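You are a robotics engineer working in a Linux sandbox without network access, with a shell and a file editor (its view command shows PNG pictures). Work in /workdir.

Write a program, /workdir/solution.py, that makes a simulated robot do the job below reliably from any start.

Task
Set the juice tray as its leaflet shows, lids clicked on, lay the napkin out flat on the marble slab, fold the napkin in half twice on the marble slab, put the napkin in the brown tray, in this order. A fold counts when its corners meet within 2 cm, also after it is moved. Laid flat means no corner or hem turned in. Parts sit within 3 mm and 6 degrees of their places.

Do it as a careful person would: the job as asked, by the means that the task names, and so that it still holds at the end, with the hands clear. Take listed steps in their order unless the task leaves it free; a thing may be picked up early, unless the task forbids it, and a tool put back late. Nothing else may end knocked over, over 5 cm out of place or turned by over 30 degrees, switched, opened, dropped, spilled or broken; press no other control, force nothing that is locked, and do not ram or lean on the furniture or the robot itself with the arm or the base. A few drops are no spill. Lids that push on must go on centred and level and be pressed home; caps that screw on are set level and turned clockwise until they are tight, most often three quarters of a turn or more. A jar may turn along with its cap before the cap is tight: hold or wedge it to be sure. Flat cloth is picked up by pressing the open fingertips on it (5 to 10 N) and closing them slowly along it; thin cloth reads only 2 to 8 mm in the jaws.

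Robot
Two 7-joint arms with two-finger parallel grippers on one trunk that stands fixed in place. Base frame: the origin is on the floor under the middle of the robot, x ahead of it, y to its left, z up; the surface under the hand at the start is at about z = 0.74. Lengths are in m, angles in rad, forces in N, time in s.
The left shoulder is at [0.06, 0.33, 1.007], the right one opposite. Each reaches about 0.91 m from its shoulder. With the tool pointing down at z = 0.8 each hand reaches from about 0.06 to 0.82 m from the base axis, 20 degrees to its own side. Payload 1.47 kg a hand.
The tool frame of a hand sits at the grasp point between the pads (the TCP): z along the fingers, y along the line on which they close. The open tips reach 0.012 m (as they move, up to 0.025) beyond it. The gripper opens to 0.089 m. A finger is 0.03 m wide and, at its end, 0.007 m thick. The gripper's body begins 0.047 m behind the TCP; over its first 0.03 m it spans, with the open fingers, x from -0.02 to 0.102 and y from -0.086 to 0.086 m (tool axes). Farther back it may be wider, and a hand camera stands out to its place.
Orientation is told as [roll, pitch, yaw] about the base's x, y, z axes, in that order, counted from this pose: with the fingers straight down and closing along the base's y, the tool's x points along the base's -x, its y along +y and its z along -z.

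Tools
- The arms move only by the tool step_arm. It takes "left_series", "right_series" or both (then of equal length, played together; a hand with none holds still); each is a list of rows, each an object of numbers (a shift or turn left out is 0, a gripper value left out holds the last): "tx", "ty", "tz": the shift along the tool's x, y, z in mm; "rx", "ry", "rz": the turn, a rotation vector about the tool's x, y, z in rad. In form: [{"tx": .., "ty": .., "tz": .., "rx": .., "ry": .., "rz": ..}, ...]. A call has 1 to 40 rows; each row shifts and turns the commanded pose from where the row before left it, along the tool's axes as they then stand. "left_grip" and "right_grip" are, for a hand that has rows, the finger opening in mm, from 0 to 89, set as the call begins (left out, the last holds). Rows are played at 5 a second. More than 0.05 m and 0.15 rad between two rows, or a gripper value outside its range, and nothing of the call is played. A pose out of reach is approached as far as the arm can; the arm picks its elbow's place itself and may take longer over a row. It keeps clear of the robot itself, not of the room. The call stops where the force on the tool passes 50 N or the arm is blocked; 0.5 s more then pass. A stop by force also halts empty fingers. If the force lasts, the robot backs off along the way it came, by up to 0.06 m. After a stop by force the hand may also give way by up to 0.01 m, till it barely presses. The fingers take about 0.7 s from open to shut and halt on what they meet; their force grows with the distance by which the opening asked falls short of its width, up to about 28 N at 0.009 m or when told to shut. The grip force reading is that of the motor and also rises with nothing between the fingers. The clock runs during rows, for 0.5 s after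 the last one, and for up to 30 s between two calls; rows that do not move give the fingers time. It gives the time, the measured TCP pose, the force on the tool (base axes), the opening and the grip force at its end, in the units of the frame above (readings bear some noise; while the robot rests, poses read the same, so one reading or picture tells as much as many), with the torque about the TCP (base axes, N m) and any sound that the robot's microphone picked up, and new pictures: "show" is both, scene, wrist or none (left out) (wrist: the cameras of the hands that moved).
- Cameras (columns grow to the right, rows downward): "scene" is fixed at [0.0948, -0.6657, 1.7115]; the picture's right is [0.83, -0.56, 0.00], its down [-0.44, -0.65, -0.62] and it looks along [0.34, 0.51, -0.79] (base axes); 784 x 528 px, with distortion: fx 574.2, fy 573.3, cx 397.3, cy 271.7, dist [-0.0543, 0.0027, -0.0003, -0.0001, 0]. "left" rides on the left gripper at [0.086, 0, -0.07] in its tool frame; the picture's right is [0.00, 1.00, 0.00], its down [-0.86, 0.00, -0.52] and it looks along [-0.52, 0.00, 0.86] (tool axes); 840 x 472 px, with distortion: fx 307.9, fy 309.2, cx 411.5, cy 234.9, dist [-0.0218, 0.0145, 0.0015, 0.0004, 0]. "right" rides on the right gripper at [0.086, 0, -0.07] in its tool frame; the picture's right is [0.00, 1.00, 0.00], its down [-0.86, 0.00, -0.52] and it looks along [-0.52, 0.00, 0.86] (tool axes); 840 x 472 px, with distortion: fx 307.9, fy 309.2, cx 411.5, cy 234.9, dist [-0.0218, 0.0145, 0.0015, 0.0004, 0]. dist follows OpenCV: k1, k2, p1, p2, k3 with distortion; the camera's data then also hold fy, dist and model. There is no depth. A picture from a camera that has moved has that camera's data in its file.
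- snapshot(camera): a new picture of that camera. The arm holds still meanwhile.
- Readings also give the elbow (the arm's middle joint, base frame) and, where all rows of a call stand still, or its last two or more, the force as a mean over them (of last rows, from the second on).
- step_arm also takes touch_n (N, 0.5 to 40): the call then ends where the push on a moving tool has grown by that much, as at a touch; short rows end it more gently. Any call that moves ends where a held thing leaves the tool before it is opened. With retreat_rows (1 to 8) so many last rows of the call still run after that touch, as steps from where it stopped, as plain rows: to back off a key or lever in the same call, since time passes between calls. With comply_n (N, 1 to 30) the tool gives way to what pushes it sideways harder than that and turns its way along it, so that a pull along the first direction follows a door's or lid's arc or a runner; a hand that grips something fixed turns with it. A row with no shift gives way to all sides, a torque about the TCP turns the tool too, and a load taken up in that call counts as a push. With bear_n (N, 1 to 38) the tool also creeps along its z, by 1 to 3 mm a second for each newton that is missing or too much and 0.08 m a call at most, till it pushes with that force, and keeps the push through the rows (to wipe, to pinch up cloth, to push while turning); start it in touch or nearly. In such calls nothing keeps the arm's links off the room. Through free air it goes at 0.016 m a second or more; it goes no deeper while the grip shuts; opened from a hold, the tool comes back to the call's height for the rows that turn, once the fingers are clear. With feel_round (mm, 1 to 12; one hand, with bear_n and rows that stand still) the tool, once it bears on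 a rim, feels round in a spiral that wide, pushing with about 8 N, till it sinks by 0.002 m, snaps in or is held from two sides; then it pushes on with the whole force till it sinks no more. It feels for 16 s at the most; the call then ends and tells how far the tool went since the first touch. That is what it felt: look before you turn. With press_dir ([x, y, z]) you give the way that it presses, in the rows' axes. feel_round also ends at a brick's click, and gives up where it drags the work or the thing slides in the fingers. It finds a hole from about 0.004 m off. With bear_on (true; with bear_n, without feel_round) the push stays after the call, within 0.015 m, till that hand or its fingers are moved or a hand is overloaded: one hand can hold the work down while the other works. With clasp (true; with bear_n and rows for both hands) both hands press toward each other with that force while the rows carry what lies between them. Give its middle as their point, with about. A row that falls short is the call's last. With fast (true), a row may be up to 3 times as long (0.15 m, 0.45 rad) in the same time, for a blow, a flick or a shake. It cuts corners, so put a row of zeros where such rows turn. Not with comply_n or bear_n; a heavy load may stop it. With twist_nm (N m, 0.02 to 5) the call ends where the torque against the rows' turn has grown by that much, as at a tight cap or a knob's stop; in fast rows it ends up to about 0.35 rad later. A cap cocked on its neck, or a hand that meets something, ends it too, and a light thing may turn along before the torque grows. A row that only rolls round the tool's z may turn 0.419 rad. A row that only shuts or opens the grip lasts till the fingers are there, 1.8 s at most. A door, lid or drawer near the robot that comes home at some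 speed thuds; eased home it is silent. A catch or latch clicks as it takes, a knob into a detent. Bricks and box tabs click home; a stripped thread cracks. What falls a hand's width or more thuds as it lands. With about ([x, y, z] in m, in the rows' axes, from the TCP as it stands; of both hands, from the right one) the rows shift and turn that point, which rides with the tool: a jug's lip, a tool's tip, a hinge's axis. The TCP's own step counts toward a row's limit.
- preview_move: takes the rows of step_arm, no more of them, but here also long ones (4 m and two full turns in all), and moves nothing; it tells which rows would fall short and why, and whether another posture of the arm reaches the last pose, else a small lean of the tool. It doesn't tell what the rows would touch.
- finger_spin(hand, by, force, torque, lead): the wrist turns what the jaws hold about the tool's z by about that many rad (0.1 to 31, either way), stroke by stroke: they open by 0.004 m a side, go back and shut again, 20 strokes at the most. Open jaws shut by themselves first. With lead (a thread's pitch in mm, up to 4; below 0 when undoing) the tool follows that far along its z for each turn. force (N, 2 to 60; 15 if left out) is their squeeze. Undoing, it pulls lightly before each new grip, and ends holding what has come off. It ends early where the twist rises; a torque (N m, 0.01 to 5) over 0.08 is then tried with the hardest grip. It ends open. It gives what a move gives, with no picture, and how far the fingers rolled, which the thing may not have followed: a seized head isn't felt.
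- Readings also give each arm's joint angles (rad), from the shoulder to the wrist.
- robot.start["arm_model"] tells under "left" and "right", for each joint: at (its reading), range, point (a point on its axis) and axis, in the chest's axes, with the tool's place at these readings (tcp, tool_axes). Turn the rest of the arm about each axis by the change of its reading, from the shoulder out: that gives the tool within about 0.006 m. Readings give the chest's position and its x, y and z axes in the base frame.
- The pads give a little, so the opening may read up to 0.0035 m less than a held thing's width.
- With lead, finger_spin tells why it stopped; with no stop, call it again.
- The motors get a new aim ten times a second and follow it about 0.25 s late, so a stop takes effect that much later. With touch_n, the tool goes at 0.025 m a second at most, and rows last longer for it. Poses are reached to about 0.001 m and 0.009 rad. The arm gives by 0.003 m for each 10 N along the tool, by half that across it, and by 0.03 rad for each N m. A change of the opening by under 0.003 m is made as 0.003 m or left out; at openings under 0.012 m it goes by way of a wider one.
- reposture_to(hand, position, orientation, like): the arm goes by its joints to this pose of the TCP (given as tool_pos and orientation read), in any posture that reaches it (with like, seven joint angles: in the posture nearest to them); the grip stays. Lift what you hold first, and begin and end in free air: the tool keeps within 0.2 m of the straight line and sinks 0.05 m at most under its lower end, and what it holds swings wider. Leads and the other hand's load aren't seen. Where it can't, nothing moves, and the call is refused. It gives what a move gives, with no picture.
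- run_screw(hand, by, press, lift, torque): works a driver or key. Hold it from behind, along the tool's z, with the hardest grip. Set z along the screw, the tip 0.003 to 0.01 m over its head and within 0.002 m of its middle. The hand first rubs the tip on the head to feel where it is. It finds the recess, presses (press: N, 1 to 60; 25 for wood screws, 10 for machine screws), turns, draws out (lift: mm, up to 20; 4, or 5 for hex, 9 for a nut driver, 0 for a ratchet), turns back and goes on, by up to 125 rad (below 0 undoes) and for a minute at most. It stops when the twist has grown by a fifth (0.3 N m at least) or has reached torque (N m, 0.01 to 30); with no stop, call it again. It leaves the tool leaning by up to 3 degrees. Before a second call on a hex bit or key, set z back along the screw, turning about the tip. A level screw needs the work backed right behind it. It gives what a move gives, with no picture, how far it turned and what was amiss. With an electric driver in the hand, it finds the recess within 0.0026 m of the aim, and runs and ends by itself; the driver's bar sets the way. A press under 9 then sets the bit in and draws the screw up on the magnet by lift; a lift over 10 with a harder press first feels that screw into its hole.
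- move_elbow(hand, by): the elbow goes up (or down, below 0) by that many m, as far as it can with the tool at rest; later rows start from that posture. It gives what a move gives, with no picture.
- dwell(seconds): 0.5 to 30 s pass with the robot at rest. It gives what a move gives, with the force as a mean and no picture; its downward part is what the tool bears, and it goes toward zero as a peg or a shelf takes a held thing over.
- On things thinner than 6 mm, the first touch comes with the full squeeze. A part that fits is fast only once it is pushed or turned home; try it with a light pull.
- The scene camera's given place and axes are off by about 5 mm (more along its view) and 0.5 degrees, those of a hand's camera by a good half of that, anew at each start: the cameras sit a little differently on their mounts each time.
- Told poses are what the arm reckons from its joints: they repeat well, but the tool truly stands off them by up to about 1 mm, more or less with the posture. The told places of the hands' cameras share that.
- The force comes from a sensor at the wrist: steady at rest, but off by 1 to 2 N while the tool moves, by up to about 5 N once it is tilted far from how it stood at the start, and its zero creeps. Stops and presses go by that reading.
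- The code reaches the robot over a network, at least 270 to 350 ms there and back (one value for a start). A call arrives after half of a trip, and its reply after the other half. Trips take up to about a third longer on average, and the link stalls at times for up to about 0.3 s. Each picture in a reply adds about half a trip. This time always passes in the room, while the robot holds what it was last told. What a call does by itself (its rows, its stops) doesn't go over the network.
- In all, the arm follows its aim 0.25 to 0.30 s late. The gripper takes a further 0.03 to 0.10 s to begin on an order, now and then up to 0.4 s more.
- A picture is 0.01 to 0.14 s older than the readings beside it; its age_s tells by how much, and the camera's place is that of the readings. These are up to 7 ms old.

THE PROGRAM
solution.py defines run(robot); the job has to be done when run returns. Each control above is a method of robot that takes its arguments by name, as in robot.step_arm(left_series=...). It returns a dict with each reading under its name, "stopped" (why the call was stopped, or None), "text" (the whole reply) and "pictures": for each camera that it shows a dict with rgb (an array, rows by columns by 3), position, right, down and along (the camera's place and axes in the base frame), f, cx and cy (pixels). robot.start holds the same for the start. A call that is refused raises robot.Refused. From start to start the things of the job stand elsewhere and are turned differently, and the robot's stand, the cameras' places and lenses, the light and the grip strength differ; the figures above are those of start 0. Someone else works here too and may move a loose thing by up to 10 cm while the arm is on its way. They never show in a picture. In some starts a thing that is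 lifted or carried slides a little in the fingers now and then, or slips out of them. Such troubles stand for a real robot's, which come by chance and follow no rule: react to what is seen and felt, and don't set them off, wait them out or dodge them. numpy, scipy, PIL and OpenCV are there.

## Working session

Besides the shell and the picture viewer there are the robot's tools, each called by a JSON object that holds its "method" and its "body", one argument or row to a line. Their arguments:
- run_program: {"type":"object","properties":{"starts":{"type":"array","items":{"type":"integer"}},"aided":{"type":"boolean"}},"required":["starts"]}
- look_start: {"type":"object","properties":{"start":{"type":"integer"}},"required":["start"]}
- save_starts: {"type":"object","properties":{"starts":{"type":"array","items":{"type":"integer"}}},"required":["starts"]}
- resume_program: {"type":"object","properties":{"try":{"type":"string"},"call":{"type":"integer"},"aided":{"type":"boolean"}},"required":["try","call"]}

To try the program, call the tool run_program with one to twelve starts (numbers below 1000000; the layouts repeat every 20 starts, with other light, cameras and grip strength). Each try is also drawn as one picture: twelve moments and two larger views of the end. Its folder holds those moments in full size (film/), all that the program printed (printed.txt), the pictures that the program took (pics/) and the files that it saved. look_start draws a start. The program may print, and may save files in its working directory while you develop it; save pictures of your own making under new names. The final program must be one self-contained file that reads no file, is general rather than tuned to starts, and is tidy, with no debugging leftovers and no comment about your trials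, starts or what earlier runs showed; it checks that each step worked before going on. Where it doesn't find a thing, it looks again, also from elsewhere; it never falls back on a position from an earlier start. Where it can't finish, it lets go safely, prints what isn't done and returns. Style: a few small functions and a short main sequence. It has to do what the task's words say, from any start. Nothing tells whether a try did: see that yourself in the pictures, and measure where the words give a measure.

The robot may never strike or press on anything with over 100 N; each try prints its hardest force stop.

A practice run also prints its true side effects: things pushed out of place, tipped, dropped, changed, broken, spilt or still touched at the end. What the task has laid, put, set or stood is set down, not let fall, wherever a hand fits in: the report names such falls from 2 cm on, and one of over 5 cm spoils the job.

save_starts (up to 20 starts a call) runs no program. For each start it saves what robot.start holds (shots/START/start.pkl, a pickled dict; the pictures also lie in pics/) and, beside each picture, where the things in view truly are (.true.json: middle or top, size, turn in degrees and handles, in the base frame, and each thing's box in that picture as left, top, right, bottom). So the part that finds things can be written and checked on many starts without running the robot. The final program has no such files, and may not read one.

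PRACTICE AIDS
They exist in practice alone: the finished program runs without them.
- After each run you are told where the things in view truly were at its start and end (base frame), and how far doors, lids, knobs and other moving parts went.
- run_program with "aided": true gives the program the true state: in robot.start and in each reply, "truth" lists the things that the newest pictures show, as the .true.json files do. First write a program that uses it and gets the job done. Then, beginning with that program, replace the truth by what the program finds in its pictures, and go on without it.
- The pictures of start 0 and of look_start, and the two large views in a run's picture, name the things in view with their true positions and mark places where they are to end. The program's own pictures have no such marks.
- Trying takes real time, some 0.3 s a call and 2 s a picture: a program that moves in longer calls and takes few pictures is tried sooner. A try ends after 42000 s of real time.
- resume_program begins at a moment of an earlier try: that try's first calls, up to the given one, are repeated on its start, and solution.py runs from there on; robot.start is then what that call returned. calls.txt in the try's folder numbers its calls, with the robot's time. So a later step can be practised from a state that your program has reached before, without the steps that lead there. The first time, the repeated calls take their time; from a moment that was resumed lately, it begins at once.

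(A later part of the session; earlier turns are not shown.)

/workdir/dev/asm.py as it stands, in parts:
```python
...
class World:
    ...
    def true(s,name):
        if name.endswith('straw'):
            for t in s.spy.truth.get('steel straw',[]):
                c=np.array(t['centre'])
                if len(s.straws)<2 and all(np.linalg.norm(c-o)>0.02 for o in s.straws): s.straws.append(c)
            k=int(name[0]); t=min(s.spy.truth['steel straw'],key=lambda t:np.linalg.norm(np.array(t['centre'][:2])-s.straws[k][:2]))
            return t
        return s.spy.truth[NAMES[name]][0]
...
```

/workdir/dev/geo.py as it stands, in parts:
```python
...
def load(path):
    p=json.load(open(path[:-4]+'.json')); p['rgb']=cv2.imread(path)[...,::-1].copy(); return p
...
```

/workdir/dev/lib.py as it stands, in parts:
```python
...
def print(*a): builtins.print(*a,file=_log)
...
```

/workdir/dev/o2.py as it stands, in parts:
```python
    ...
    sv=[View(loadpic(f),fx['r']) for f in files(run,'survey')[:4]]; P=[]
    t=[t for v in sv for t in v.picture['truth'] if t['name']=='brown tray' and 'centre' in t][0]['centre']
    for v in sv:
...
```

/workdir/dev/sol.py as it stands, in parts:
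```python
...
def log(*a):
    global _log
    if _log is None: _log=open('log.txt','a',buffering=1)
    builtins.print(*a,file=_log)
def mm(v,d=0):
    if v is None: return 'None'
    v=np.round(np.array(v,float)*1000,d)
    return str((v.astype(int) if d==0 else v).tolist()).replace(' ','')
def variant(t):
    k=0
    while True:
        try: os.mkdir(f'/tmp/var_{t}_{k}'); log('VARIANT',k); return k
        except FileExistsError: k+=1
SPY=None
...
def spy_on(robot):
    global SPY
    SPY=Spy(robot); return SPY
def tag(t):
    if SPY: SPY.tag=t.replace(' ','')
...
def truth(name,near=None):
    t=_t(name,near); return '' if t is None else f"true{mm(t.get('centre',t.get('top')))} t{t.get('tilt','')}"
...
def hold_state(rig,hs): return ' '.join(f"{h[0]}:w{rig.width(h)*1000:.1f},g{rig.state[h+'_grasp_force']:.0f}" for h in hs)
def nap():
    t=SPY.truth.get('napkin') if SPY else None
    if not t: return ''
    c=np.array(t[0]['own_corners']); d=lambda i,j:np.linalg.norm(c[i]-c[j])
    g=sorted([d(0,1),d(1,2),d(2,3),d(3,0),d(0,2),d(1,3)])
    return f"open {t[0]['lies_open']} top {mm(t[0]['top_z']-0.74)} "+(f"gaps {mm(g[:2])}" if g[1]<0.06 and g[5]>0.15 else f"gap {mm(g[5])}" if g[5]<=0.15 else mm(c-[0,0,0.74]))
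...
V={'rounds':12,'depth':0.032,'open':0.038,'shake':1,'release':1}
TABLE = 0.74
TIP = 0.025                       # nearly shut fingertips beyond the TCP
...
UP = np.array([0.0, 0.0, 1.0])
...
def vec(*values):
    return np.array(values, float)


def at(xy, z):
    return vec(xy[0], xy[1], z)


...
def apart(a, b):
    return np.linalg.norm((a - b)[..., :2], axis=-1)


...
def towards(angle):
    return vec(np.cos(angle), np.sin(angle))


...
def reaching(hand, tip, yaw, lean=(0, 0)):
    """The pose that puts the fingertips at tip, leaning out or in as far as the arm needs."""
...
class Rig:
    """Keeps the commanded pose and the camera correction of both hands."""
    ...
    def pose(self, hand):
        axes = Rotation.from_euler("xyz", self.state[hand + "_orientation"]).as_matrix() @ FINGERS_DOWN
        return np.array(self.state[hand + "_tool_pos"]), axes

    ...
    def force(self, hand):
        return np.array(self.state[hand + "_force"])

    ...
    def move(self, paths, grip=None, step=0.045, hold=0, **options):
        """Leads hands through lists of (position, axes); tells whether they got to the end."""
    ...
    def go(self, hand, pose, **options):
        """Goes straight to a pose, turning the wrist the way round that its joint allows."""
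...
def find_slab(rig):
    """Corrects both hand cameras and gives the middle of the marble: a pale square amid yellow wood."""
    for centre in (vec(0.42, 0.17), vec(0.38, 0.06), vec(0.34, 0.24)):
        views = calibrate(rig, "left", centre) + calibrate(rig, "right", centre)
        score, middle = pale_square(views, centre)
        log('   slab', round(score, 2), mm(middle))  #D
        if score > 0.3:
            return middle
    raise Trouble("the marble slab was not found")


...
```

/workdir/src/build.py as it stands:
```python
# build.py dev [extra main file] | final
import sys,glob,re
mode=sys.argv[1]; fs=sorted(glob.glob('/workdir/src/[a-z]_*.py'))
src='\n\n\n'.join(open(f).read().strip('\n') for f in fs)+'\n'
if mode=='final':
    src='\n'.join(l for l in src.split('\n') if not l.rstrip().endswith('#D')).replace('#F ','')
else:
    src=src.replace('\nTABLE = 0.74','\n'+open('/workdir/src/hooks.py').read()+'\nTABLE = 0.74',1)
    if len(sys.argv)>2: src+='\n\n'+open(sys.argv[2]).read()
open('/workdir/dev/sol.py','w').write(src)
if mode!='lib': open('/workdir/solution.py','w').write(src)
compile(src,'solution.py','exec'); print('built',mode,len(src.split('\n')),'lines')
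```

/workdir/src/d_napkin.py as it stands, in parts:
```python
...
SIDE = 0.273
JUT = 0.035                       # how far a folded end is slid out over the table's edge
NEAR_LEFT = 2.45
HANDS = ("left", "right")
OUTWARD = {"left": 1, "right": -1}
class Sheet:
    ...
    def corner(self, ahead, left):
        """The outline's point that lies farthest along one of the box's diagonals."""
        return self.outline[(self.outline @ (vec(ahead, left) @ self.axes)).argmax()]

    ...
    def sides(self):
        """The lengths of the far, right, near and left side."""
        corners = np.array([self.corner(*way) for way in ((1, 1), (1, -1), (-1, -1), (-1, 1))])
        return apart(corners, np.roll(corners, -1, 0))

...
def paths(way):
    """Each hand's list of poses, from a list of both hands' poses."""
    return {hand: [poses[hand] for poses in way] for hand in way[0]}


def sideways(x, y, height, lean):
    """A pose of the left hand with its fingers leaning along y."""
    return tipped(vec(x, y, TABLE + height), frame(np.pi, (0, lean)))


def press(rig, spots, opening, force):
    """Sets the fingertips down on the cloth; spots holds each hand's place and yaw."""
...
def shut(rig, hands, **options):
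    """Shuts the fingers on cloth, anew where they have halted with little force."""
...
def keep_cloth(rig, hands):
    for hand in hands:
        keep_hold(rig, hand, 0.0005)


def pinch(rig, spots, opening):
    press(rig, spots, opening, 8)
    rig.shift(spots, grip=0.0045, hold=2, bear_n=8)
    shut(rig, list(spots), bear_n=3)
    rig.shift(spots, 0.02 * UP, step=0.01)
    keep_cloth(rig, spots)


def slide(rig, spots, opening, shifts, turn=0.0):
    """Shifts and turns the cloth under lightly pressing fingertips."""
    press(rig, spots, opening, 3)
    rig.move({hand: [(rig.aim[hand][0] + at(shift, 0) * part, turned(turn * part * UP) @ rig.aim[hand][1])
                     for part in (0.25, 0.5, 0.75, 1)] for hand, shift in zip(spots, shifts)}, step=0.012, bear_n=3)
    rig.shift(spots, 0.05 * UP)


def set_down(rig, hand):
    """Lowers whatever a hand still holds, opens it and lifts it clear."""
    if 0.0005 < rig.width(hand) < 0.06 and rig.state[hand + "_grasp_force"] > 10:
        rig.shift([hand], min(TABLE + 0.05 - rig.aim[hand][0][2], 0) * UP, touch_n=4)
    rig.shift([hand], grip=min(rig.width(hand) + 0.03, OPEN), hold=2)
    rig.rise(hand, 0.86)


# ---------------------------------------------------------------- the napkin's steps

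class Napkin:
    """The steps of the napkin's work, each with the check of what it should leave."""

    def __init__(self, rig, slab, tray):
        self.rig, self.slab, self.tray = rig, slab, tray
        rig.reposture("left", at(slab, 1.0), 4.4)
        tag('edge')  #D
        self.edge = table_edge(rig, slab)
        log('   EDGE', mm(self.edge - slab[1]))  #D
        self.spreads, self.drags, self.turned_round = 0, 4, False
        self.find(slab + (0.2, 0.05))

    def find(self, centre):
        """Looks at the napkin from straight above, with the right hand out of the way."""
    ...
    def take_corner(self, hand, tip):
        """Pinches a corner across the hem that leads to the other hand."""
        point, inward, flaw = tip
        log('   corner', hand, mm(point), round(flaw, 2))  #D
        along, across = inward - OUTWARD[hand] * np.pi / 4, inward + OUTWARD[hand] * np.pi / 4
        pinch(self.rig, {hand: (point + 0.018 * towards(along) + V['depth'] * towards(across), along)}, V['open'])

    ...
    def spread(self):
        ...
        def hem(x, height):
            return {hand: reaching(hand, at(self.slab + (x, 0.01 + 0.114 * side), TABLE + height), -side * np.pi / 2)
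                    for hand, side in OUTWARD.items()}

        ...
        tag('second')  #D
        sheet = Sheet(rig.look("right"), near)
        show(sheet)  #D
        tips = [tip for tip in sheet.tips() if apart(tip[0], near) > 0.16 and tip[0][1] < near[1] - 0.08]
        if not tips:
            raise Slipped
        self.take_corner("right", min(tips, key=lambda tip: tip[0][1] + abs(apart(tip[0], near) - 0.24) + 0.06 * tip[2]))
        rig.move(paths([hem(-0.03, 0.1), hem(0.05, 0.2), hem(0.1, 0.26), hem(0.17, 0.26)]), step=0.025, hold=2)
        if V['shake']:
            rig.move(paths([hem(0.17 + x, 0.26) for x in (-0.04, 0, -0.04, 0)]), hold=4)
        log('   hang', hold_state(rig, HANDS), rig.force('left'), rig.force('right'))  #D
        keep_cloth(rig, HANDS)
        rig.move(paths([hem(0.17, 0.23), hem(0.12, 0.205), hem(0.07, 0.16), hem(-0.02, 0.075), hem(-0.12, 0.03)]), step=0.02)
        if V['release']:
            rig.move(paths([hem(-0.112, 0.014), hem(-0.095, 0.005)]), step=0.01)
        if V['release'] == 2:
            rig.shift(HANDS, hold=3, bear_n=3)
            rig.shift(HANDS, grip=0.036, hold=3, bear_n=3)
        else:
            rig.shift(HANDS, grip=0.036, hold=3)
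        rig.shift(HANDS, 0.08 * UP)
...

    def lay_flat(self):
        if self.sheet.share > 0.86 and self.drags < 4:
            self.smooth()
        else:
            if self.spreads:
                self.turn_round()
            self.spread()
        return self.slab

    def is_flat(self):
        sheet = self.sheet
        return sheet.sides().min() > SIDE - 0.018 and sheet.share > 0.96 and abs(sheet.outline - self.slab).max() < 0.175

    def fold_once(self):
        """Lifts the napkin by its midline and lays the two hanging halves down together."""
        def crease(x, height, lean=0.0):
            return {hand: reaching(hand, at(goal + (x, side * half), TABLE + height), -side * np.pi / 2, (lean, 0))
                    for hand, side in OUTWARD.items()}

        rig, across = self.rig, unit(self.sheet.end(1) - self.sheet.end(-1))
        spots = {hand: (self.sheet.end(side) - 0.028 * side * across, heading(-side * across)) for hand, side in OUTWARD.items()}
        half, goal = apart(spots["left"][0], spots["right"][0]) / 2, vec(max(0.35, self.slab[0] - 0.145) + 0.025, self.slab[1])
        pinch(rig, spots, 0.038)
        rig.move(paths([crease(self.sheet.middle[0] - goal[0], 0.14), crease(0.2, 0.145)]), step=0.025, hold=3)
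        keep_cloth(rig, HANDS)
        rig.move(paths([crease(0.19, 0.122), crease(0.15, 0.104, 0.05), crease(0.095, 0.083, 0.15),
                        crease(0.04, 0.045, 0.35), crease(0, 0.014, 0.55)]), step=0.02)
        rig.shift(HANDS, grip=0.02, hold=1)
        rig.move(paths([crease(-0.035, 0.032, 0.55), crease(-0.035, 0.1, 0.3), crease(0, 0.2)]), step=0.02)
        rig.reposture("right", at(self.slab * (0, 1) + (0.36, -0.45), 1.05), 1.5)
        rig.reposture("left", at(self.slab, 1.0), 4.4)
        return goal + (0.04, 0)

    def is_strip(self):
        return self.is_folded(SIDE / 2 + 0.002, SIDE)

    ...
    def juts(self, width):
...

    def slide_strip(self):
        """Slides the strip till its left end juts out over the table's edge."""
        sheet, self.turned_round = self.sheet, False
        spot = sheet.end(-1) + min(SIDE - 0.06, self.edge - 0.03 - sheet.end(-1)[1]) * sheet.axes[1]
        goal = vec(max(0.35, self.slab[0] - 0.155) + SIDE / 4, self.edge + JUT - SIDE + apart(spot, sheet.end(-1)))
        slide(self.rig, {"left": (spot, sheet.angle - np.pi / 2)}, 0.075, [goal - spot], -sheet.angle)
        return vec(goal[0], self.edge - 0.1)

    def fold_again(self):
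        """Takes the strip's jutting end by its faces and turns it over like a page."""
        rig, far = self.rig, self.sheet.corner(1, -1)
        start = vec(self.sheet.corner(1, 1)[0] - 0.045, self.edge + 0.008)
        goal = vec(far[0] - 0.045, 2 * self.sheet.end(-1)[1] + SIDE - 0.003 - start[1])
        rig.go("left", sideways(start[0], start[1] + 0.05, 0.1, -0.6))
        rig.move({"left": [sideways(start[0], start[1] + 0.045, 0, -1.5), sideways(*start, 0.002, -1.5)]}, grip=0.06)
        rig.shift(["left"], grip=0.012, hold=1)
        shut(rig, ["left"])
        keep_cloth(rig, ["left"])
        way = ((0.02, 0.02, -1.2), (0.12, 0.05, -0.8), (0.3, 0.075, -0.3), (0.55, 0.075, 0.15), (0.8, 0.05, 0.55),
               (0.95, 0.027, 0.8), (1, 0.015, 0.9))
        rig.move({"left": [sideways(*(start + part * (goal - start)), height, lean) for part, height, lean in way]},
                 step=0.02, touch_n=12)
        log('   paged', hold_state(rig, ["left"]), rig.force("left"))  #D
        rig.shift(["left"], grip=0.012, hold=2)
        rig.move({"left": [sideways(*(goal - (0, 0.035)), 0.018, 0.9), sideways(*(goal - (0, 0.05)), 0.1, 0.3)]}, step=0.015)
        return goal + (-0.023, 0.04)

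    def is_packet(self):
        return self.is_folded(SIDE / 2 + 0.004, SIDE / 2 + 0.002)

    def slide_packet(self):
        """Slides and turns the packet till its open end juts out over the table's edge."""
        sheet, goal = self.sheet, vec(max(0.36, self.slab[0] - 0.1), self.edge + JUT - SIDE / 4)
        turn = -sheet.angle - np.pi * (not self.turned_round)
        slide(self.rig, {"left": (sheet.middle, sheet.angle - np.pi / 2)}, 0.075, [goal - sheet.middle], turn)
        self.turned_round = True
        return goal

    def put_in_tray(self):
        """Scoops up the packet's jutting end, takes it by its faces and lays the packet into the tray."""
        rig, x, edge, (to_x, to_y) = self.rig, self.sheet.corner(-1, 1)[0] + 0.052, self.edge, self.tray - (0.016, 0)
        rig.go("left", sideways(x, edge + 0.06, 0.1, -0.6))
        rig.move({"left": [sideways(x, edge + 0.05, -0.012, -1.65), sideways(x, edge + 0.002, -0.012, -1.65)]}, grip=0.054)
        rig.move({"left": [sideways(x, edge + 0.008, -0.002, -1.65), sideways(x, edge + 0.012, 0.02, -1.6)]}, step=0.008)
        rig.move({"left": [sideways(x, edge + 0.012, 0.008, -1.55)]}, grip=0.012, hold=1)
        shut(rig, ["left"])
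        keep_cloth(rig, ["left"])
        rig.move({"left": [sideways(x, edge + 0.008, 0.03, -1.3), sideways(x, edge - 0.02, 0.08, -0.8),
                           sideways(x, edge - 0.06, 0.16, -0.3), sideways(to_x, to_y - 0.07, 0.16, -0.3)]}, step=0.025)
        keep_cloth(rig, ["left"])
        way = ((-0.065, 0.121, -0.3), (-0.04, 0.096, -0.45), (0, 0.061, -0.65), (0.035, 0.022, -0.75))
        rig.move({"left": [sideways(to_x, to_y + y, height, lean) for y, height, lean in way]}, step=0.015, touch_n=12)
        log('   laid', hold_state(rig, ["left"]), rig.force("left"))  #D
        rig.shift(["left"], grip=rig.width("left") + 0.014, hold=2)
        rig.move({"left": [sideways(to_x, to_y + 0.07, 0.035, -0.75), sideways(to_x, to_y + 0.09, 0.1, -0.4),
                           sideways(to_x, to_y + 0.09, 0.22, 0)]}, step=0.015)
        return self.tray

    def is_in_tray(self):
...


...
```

View /workdir/dev/m1.png

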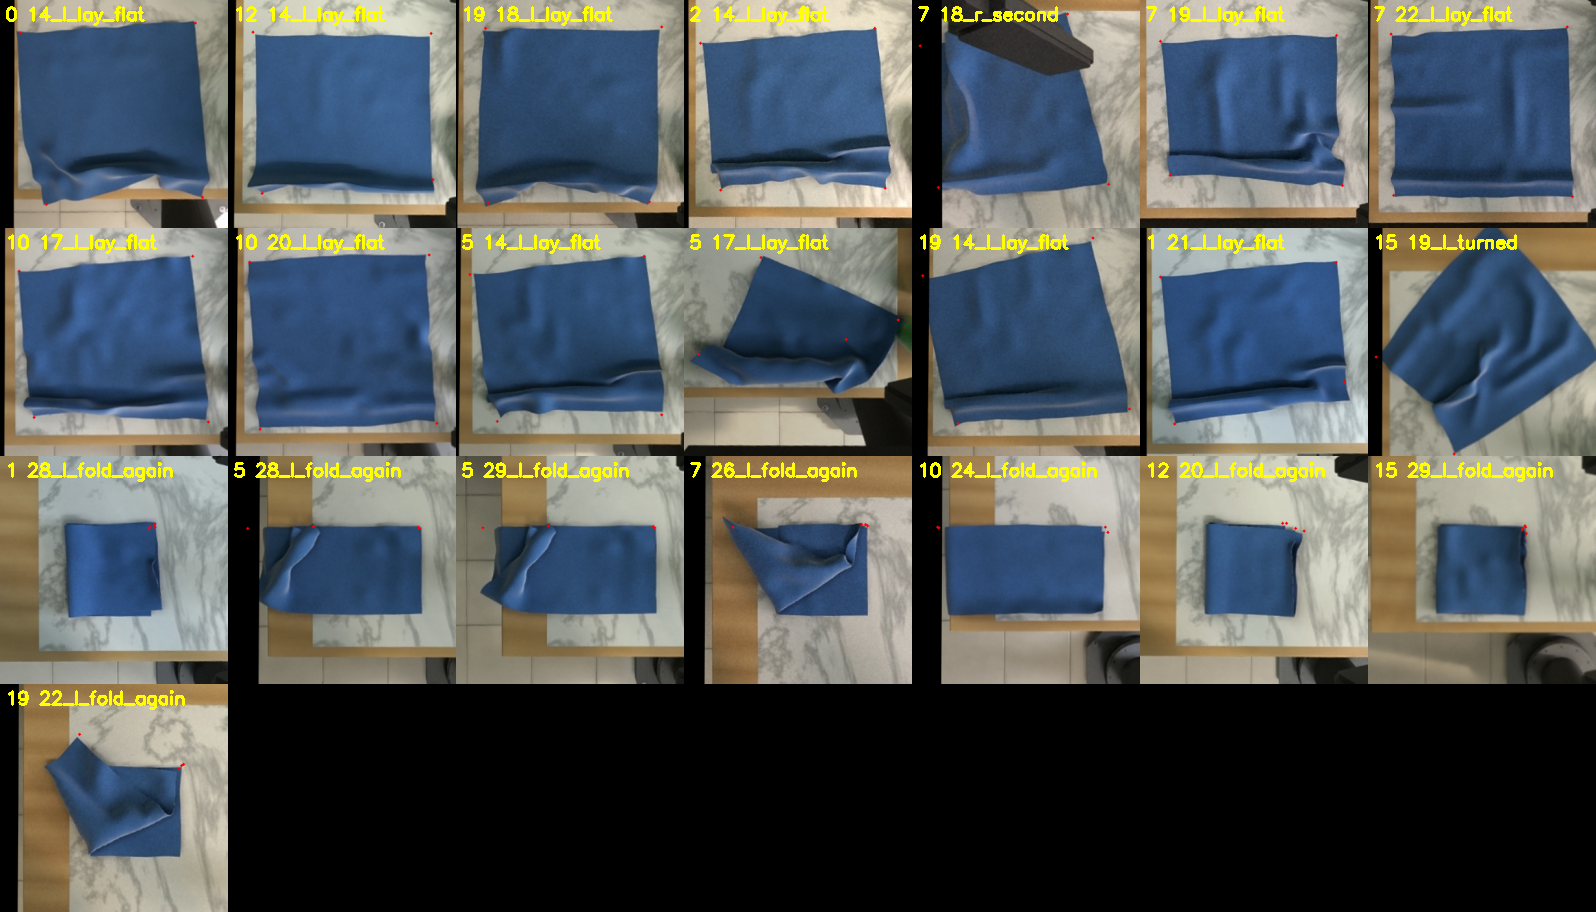

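```bash
cd /workdir; python - <<'E'
p='src/d_napkin.py'; s=open(p).read()
s=s.replace("JUT = 0.035 ","JUT = 0.024 ")
a=s.index('def slide(rig'); b=s.index('def set_down')
s=s[:a]+'''def slide(rig, spots, opening, shifts, turn=0.0):
    """Shifts and turns the cloth under lightly pressing fingertips."""
    press(rig, spots, opening, 3)
    ways = {}
    for (hand, (_, yaw)), shift in zip(spots.items(), shifts):
        tip = rig.aim[hand][0] + TIP * rig.aim[hand][1][:, 2]
        ways[hand] = [reaching(hand, tip + at(shift, 0) * part, yaw + turn * part) for part in (0.25, 0.5, 0.75, 1)]
    rig.move(ways, step=0.012, bear_n=3)
    rig.shift(spots, 0.05 * UP)


def scoop(rig, x, edge):
    """Takes an end that juts out over the table's edge by its faces, lifting it where it droops."""
    rig.go("left", sideways(x, edge + 0.06, 0.1, -0.6))
    rig.move({"left": [sideways(x, edge + 0.05, -0.008, -1.6), sideways(x, edge + 0.001, -0.008, -1.6)]}, grip=0.054)
    rig.move({"left": [sideways(x, edge + 0.002, 0.01, -1.6), sideways(x, edge + 0.003, 0.024, -1.57)]}, step=0.008)
    rig.move({"left": [sideways(x, edge + 0.003, 0.01, -1.55)]}, grip=0.014, hold=1)
    shut(rig, ["left"])
    log('NOTE scoop', hold_state(rig, ['left']), rig.force('left'))  #D
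    keep_cloth(rig, ["left"])


'''+s[b:]
s=s.replace("V['depth'] * towards(across), along)}, V['open'])","0.032 * towards(across), along)}, PINCH)").replace("pinch(rig, spots, 0.038)","pinch(rig, spots, PINCH)")
s=s.replace("NEAR_LEFT = 2.45\n","PINCH = 0.038                     # the opening that raises one even loop of this cloth\nNEAR_LEFT = 2.45\n")
a=s.index("        if V['shake']:"); b=s.index("        log('   hang'"); s=s[:a]+s[b:]
a=s.index("        rig.move(paths([hem(0.17, 0.23)"); b=s.index('    def lay_flat(')
s=s[:a]+'''        rig.move(paths([hem(0.17, 0.23), hem(0.12, 0.205), hem(0.07, 0.16), hem(-0.02, 0.075), hem(-0.135, 0.03),
                        hem(-0.13, 0.016), hem(-0.12, 0.008)]), step=0.02)
        rig.shift(HANDS, grip=PINCH, hold=3)
        rig.shift(HANDS, 0.08 * UP)

    def smooth(self):
        """Draws two corners away from the rest, which rolls out the ridges and brings the napkin onto the slab."""
        sheet = self.sheet
        ahead = 1 if sheet.corner(1, 1)[0] + sheet.corner(1, -1)[0] < 2 * self.slab[0] + SIDE + 0.04 else -1
        corners = {hand: sheet.corner(ahead, side) for hand, side in OUTWARD.items()}
        slack = min(SIDE - 0.004 - apart(*corners.values()), 0.03)
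        shifts = [self.slab + (ahead * SIDE / 2, side * (apart(*corners.values()) + max(slack, 0)) / 2) - corners[hand]
                  for hand, side in OUTWARD.items()]
        needed = np.clip(SIDE + 0.005 - min(sheet.sides()[1::2]), 0.025, 0.07)
        extra = vec(ahead * max(needed - ahead * np.mean(shifts, 0)[0], 0), 0)
        spots = {hand: (corners[hand] - (0.025 * ahead, 0.028 * side) @ sheet.axes, -side * np.pi / 2)
                 for hand, side in OUTWARD.items()}
        slide(self.rig, spots, 0.02, [shift + extra for shift in shifts])
        self.drags += 1

'''+s[b:]
s=s.replace("if self.sheet.share > 0.86 and self.drags < 4:","if self.drags < 5 and self.sheet.share > (0.7, 0.86, 0.92, 0.94, 0.95)[self.drags]:").replace("self.spreads, self.drags, self.turned_round = 0, 4, False","self.spreads, self.drags = 0, 5")
s=s.replace("sheet, self.turned_round = self.sheet, False","sheet = self.sheet")
s=s.replace("start = vec(self.sheet.corner(1, 1)[0] - 0.045, self.edge + 0.008)","start = vec(self.sheet.corner(1, 1)[0] - 0.05, self.edge + 0.003)").replace("goal = vec(far[0] - 0.045,","goal = vec(far[0] - 0.05,")
a=s.index('        rig.go("left", sideways(start[0], start[1] + 0.05, 0.1, -0.6))'); b=s.index("        way = ((0.02, 0.02, -1.2)")
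s=s[:a]+'''        scoop(rig, start[0], self.edge)
'''+s[b:]
s=s.replace('''    def is_packet(self):''','''    def fold_by_pinch(self):
        """Lifts the strip by its midline and lays the two hanging halves down together."""
        def crease(y, height, lean=0.0):
            return reaching("left", at(goal - (0, way * y), TABLE + height), np.pi, (0, -way * lean))

        rig, sheet, way = self.rig, self.sheet, V['way']
        goal = vec(max(0.37, self.slab[0] - 0.06), self.slab[1] + (0.11 if way > 0 else 0))
        pinch(rig, {"left": (sheet.middle + V['bias'] * sheet.axes[0], sheet.angle + np.pi)}, PINCH)
        log('NOTE pinch', hold_state(rig, ['left']))  #D
        rig.move({"left": [crease(way * (goal - sheet.middle)[1], 0.14), crease(0.2, 0.145)]}, step=0.025, hold=3)
        keep_cloth(rig, ["left"])
        rig.move({"left": [crease(0.19, 0.122), crease(0.15, 0.104, 0.05), crease(0.095, 0.083, 0.15),
                           crease(0.04, 0.045, 0.35), crease(0, 0.016, 0.55)]}, step=0.02)
        rig.shift(["left"], grip=0.02, hold=1)
        rig.move({"left": [crease(-0.035, 0.034, 0.55), crease(-0.035, 0.1, 0.3)]}, step=0.02)
        return goal - (0, way * 0.04)

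    def is_packet(self):''')
s=s.replace('''        turn = -sheet.angle - np.pi * (not self.turned_round)
''','''        turn = -sheet.angle
''').replace("        self.turned_round = True\n","")
a=s.index('        rig, x, edge, (to_x, to_y)'); b=s.index('        rig.move({"left": [sideways(x, edge + 0.008, 0.03')
s=s[:a]+'''        rig, x, edge, (to_x, to_y) = self.rig, self.sheet.middle[0], self.edge, self.tray
        scoop(rig, x, edge)
'''+s[b:]
s=s.replace("way = ((-0.065, 0.121, -0.3), (-0.04, 0.096, -0.45), (0, 0.061, -0.65), (0.035, 0.022, -0.75))","way = ((-0.068, 0.126, -0.3), (-0.04, 0.102, -0.45), (0.005, 0.066, -0.65), (0.045, 0.022, -0.75))").replace("sideways(to_x, to_y + 0.07, 0.035, -0.75)","sideways(to_x, to_y + 0.075, 0.038, -0.75)")
open(p,'w').write(s)
E
cat > dev/x_f.py <<'E'
def corners():
    return np.array(SPY.truth['napkin'][0]['own_corners'])

def attempt(n, name, f):
    log('STEP', name)
    try: place = f()
    except Slipped:
        log('   SLIPPED', hold_state(n.rig, HANDS)); place = None
        for hand in HANDS: set_down(n.rig, hand)
    tag(name); n.find(n.slab if place is None else place)

def run(robot):
    robot = spy_on(robot); rig = Rig(robot)
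    slab = find_slab(rig)
    tray = [t for t in SPY.truth['brown tray'] if 'top' in t]
    n = Napkin(rig, slab, np.array(tray[0]['top'][:2]) if tray else slab + (0.08, -0.31))
    for _ in range(8):
        if n.is_flat(): break
        attempt(n, 'lay_flat', n.lay_flat)
    if not n.is_flat(): return
    k = variant('f47')
    attempt(n, 'fold_once', n.fold_once)
    if not n.is_strip(): return
    if k % 3 == 2:
        attempt(n, 'slide_strip', n.slide_strip)
        if not n.juts(SIDE): attempt(n, 'slide_strip', n.slide_strip)
        attempt(n, 'fold_again', n.fold_again)
    else:
        V.update(way=1 if k % 3 == 0 else -1, bias=0.01 * (k // 3 % 2)); log('NOTE', V['way'], V['bias'])
        attempt(n, 'fold_by_pinch', n.fold_by_pinch)
    if n.sheet.size.max() > 0.17: return
    attempt(n, 'slide_packet', n.slide_packet)
    if not n.juts(SIDE / 2): attempt(n, 'slide_packet', n.slide_packet)
    x = n.sheet.middle[0] + 0.1
    if x < 0.48:
        rig.go("left", sideways(x, n.edge + 0.06, 0.1, -0.6), grip=0)
        rig.move({"left": [sideways(x, n.edge + 0.02, -0.012, -1.57)]})
        rig.shift(["left"], (0, -0.035, 0), step=0.002, touch_n=3)
        log('NOTE touch', mm(rig.pose('left')[0][1] - TIP - n.edge, 1), 'edge', mm(n.edge - slab[1], 1), 'true', mm(rig.pose('left')[0][1] - TIP - SPY.truth['marble slab'][0]['top'][1], 1))
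        rig.shift(["left"], (0, 0.05, 0)); rig.shift(["left"], (0, 0, 0.05))
    attempt(n, 'put_in_tray', n.put_in_tray)
    log('NOTE', n.is_in_tray(), mm(n.sheet.middle - n.tray))
E
python src/build.py dev dev/x_f.py; python - <<'E'
import json
for t in json.load(open('/workdir/shots/12/pics/000_scene.true.json'))['things']:
    if 'tray' in t['name'] or 'slab' in t['name']: print(t)
E
```

```text
built dev 1204 lines
{'name': 'marble slab', 'top': [0.465, 0.225, 0.74], 'size': [0.34, 0.33], 'yaw': -90.0}
{'name': 'brown tray', 'top': [0.515, -0.064, 0.746], 'size': [0.196, 0.196], 'yaw': -89.0}
{'name': 'brown tray', 'centre': [0.516, -0.119, 0.751], 'size': [0.32, 0.21, 0.022], 'yaw': -89.0, 'tilt': 0, 'foot_top_z': [0.74, 0.762], 'box': [378, 279, 478, 361]}
```

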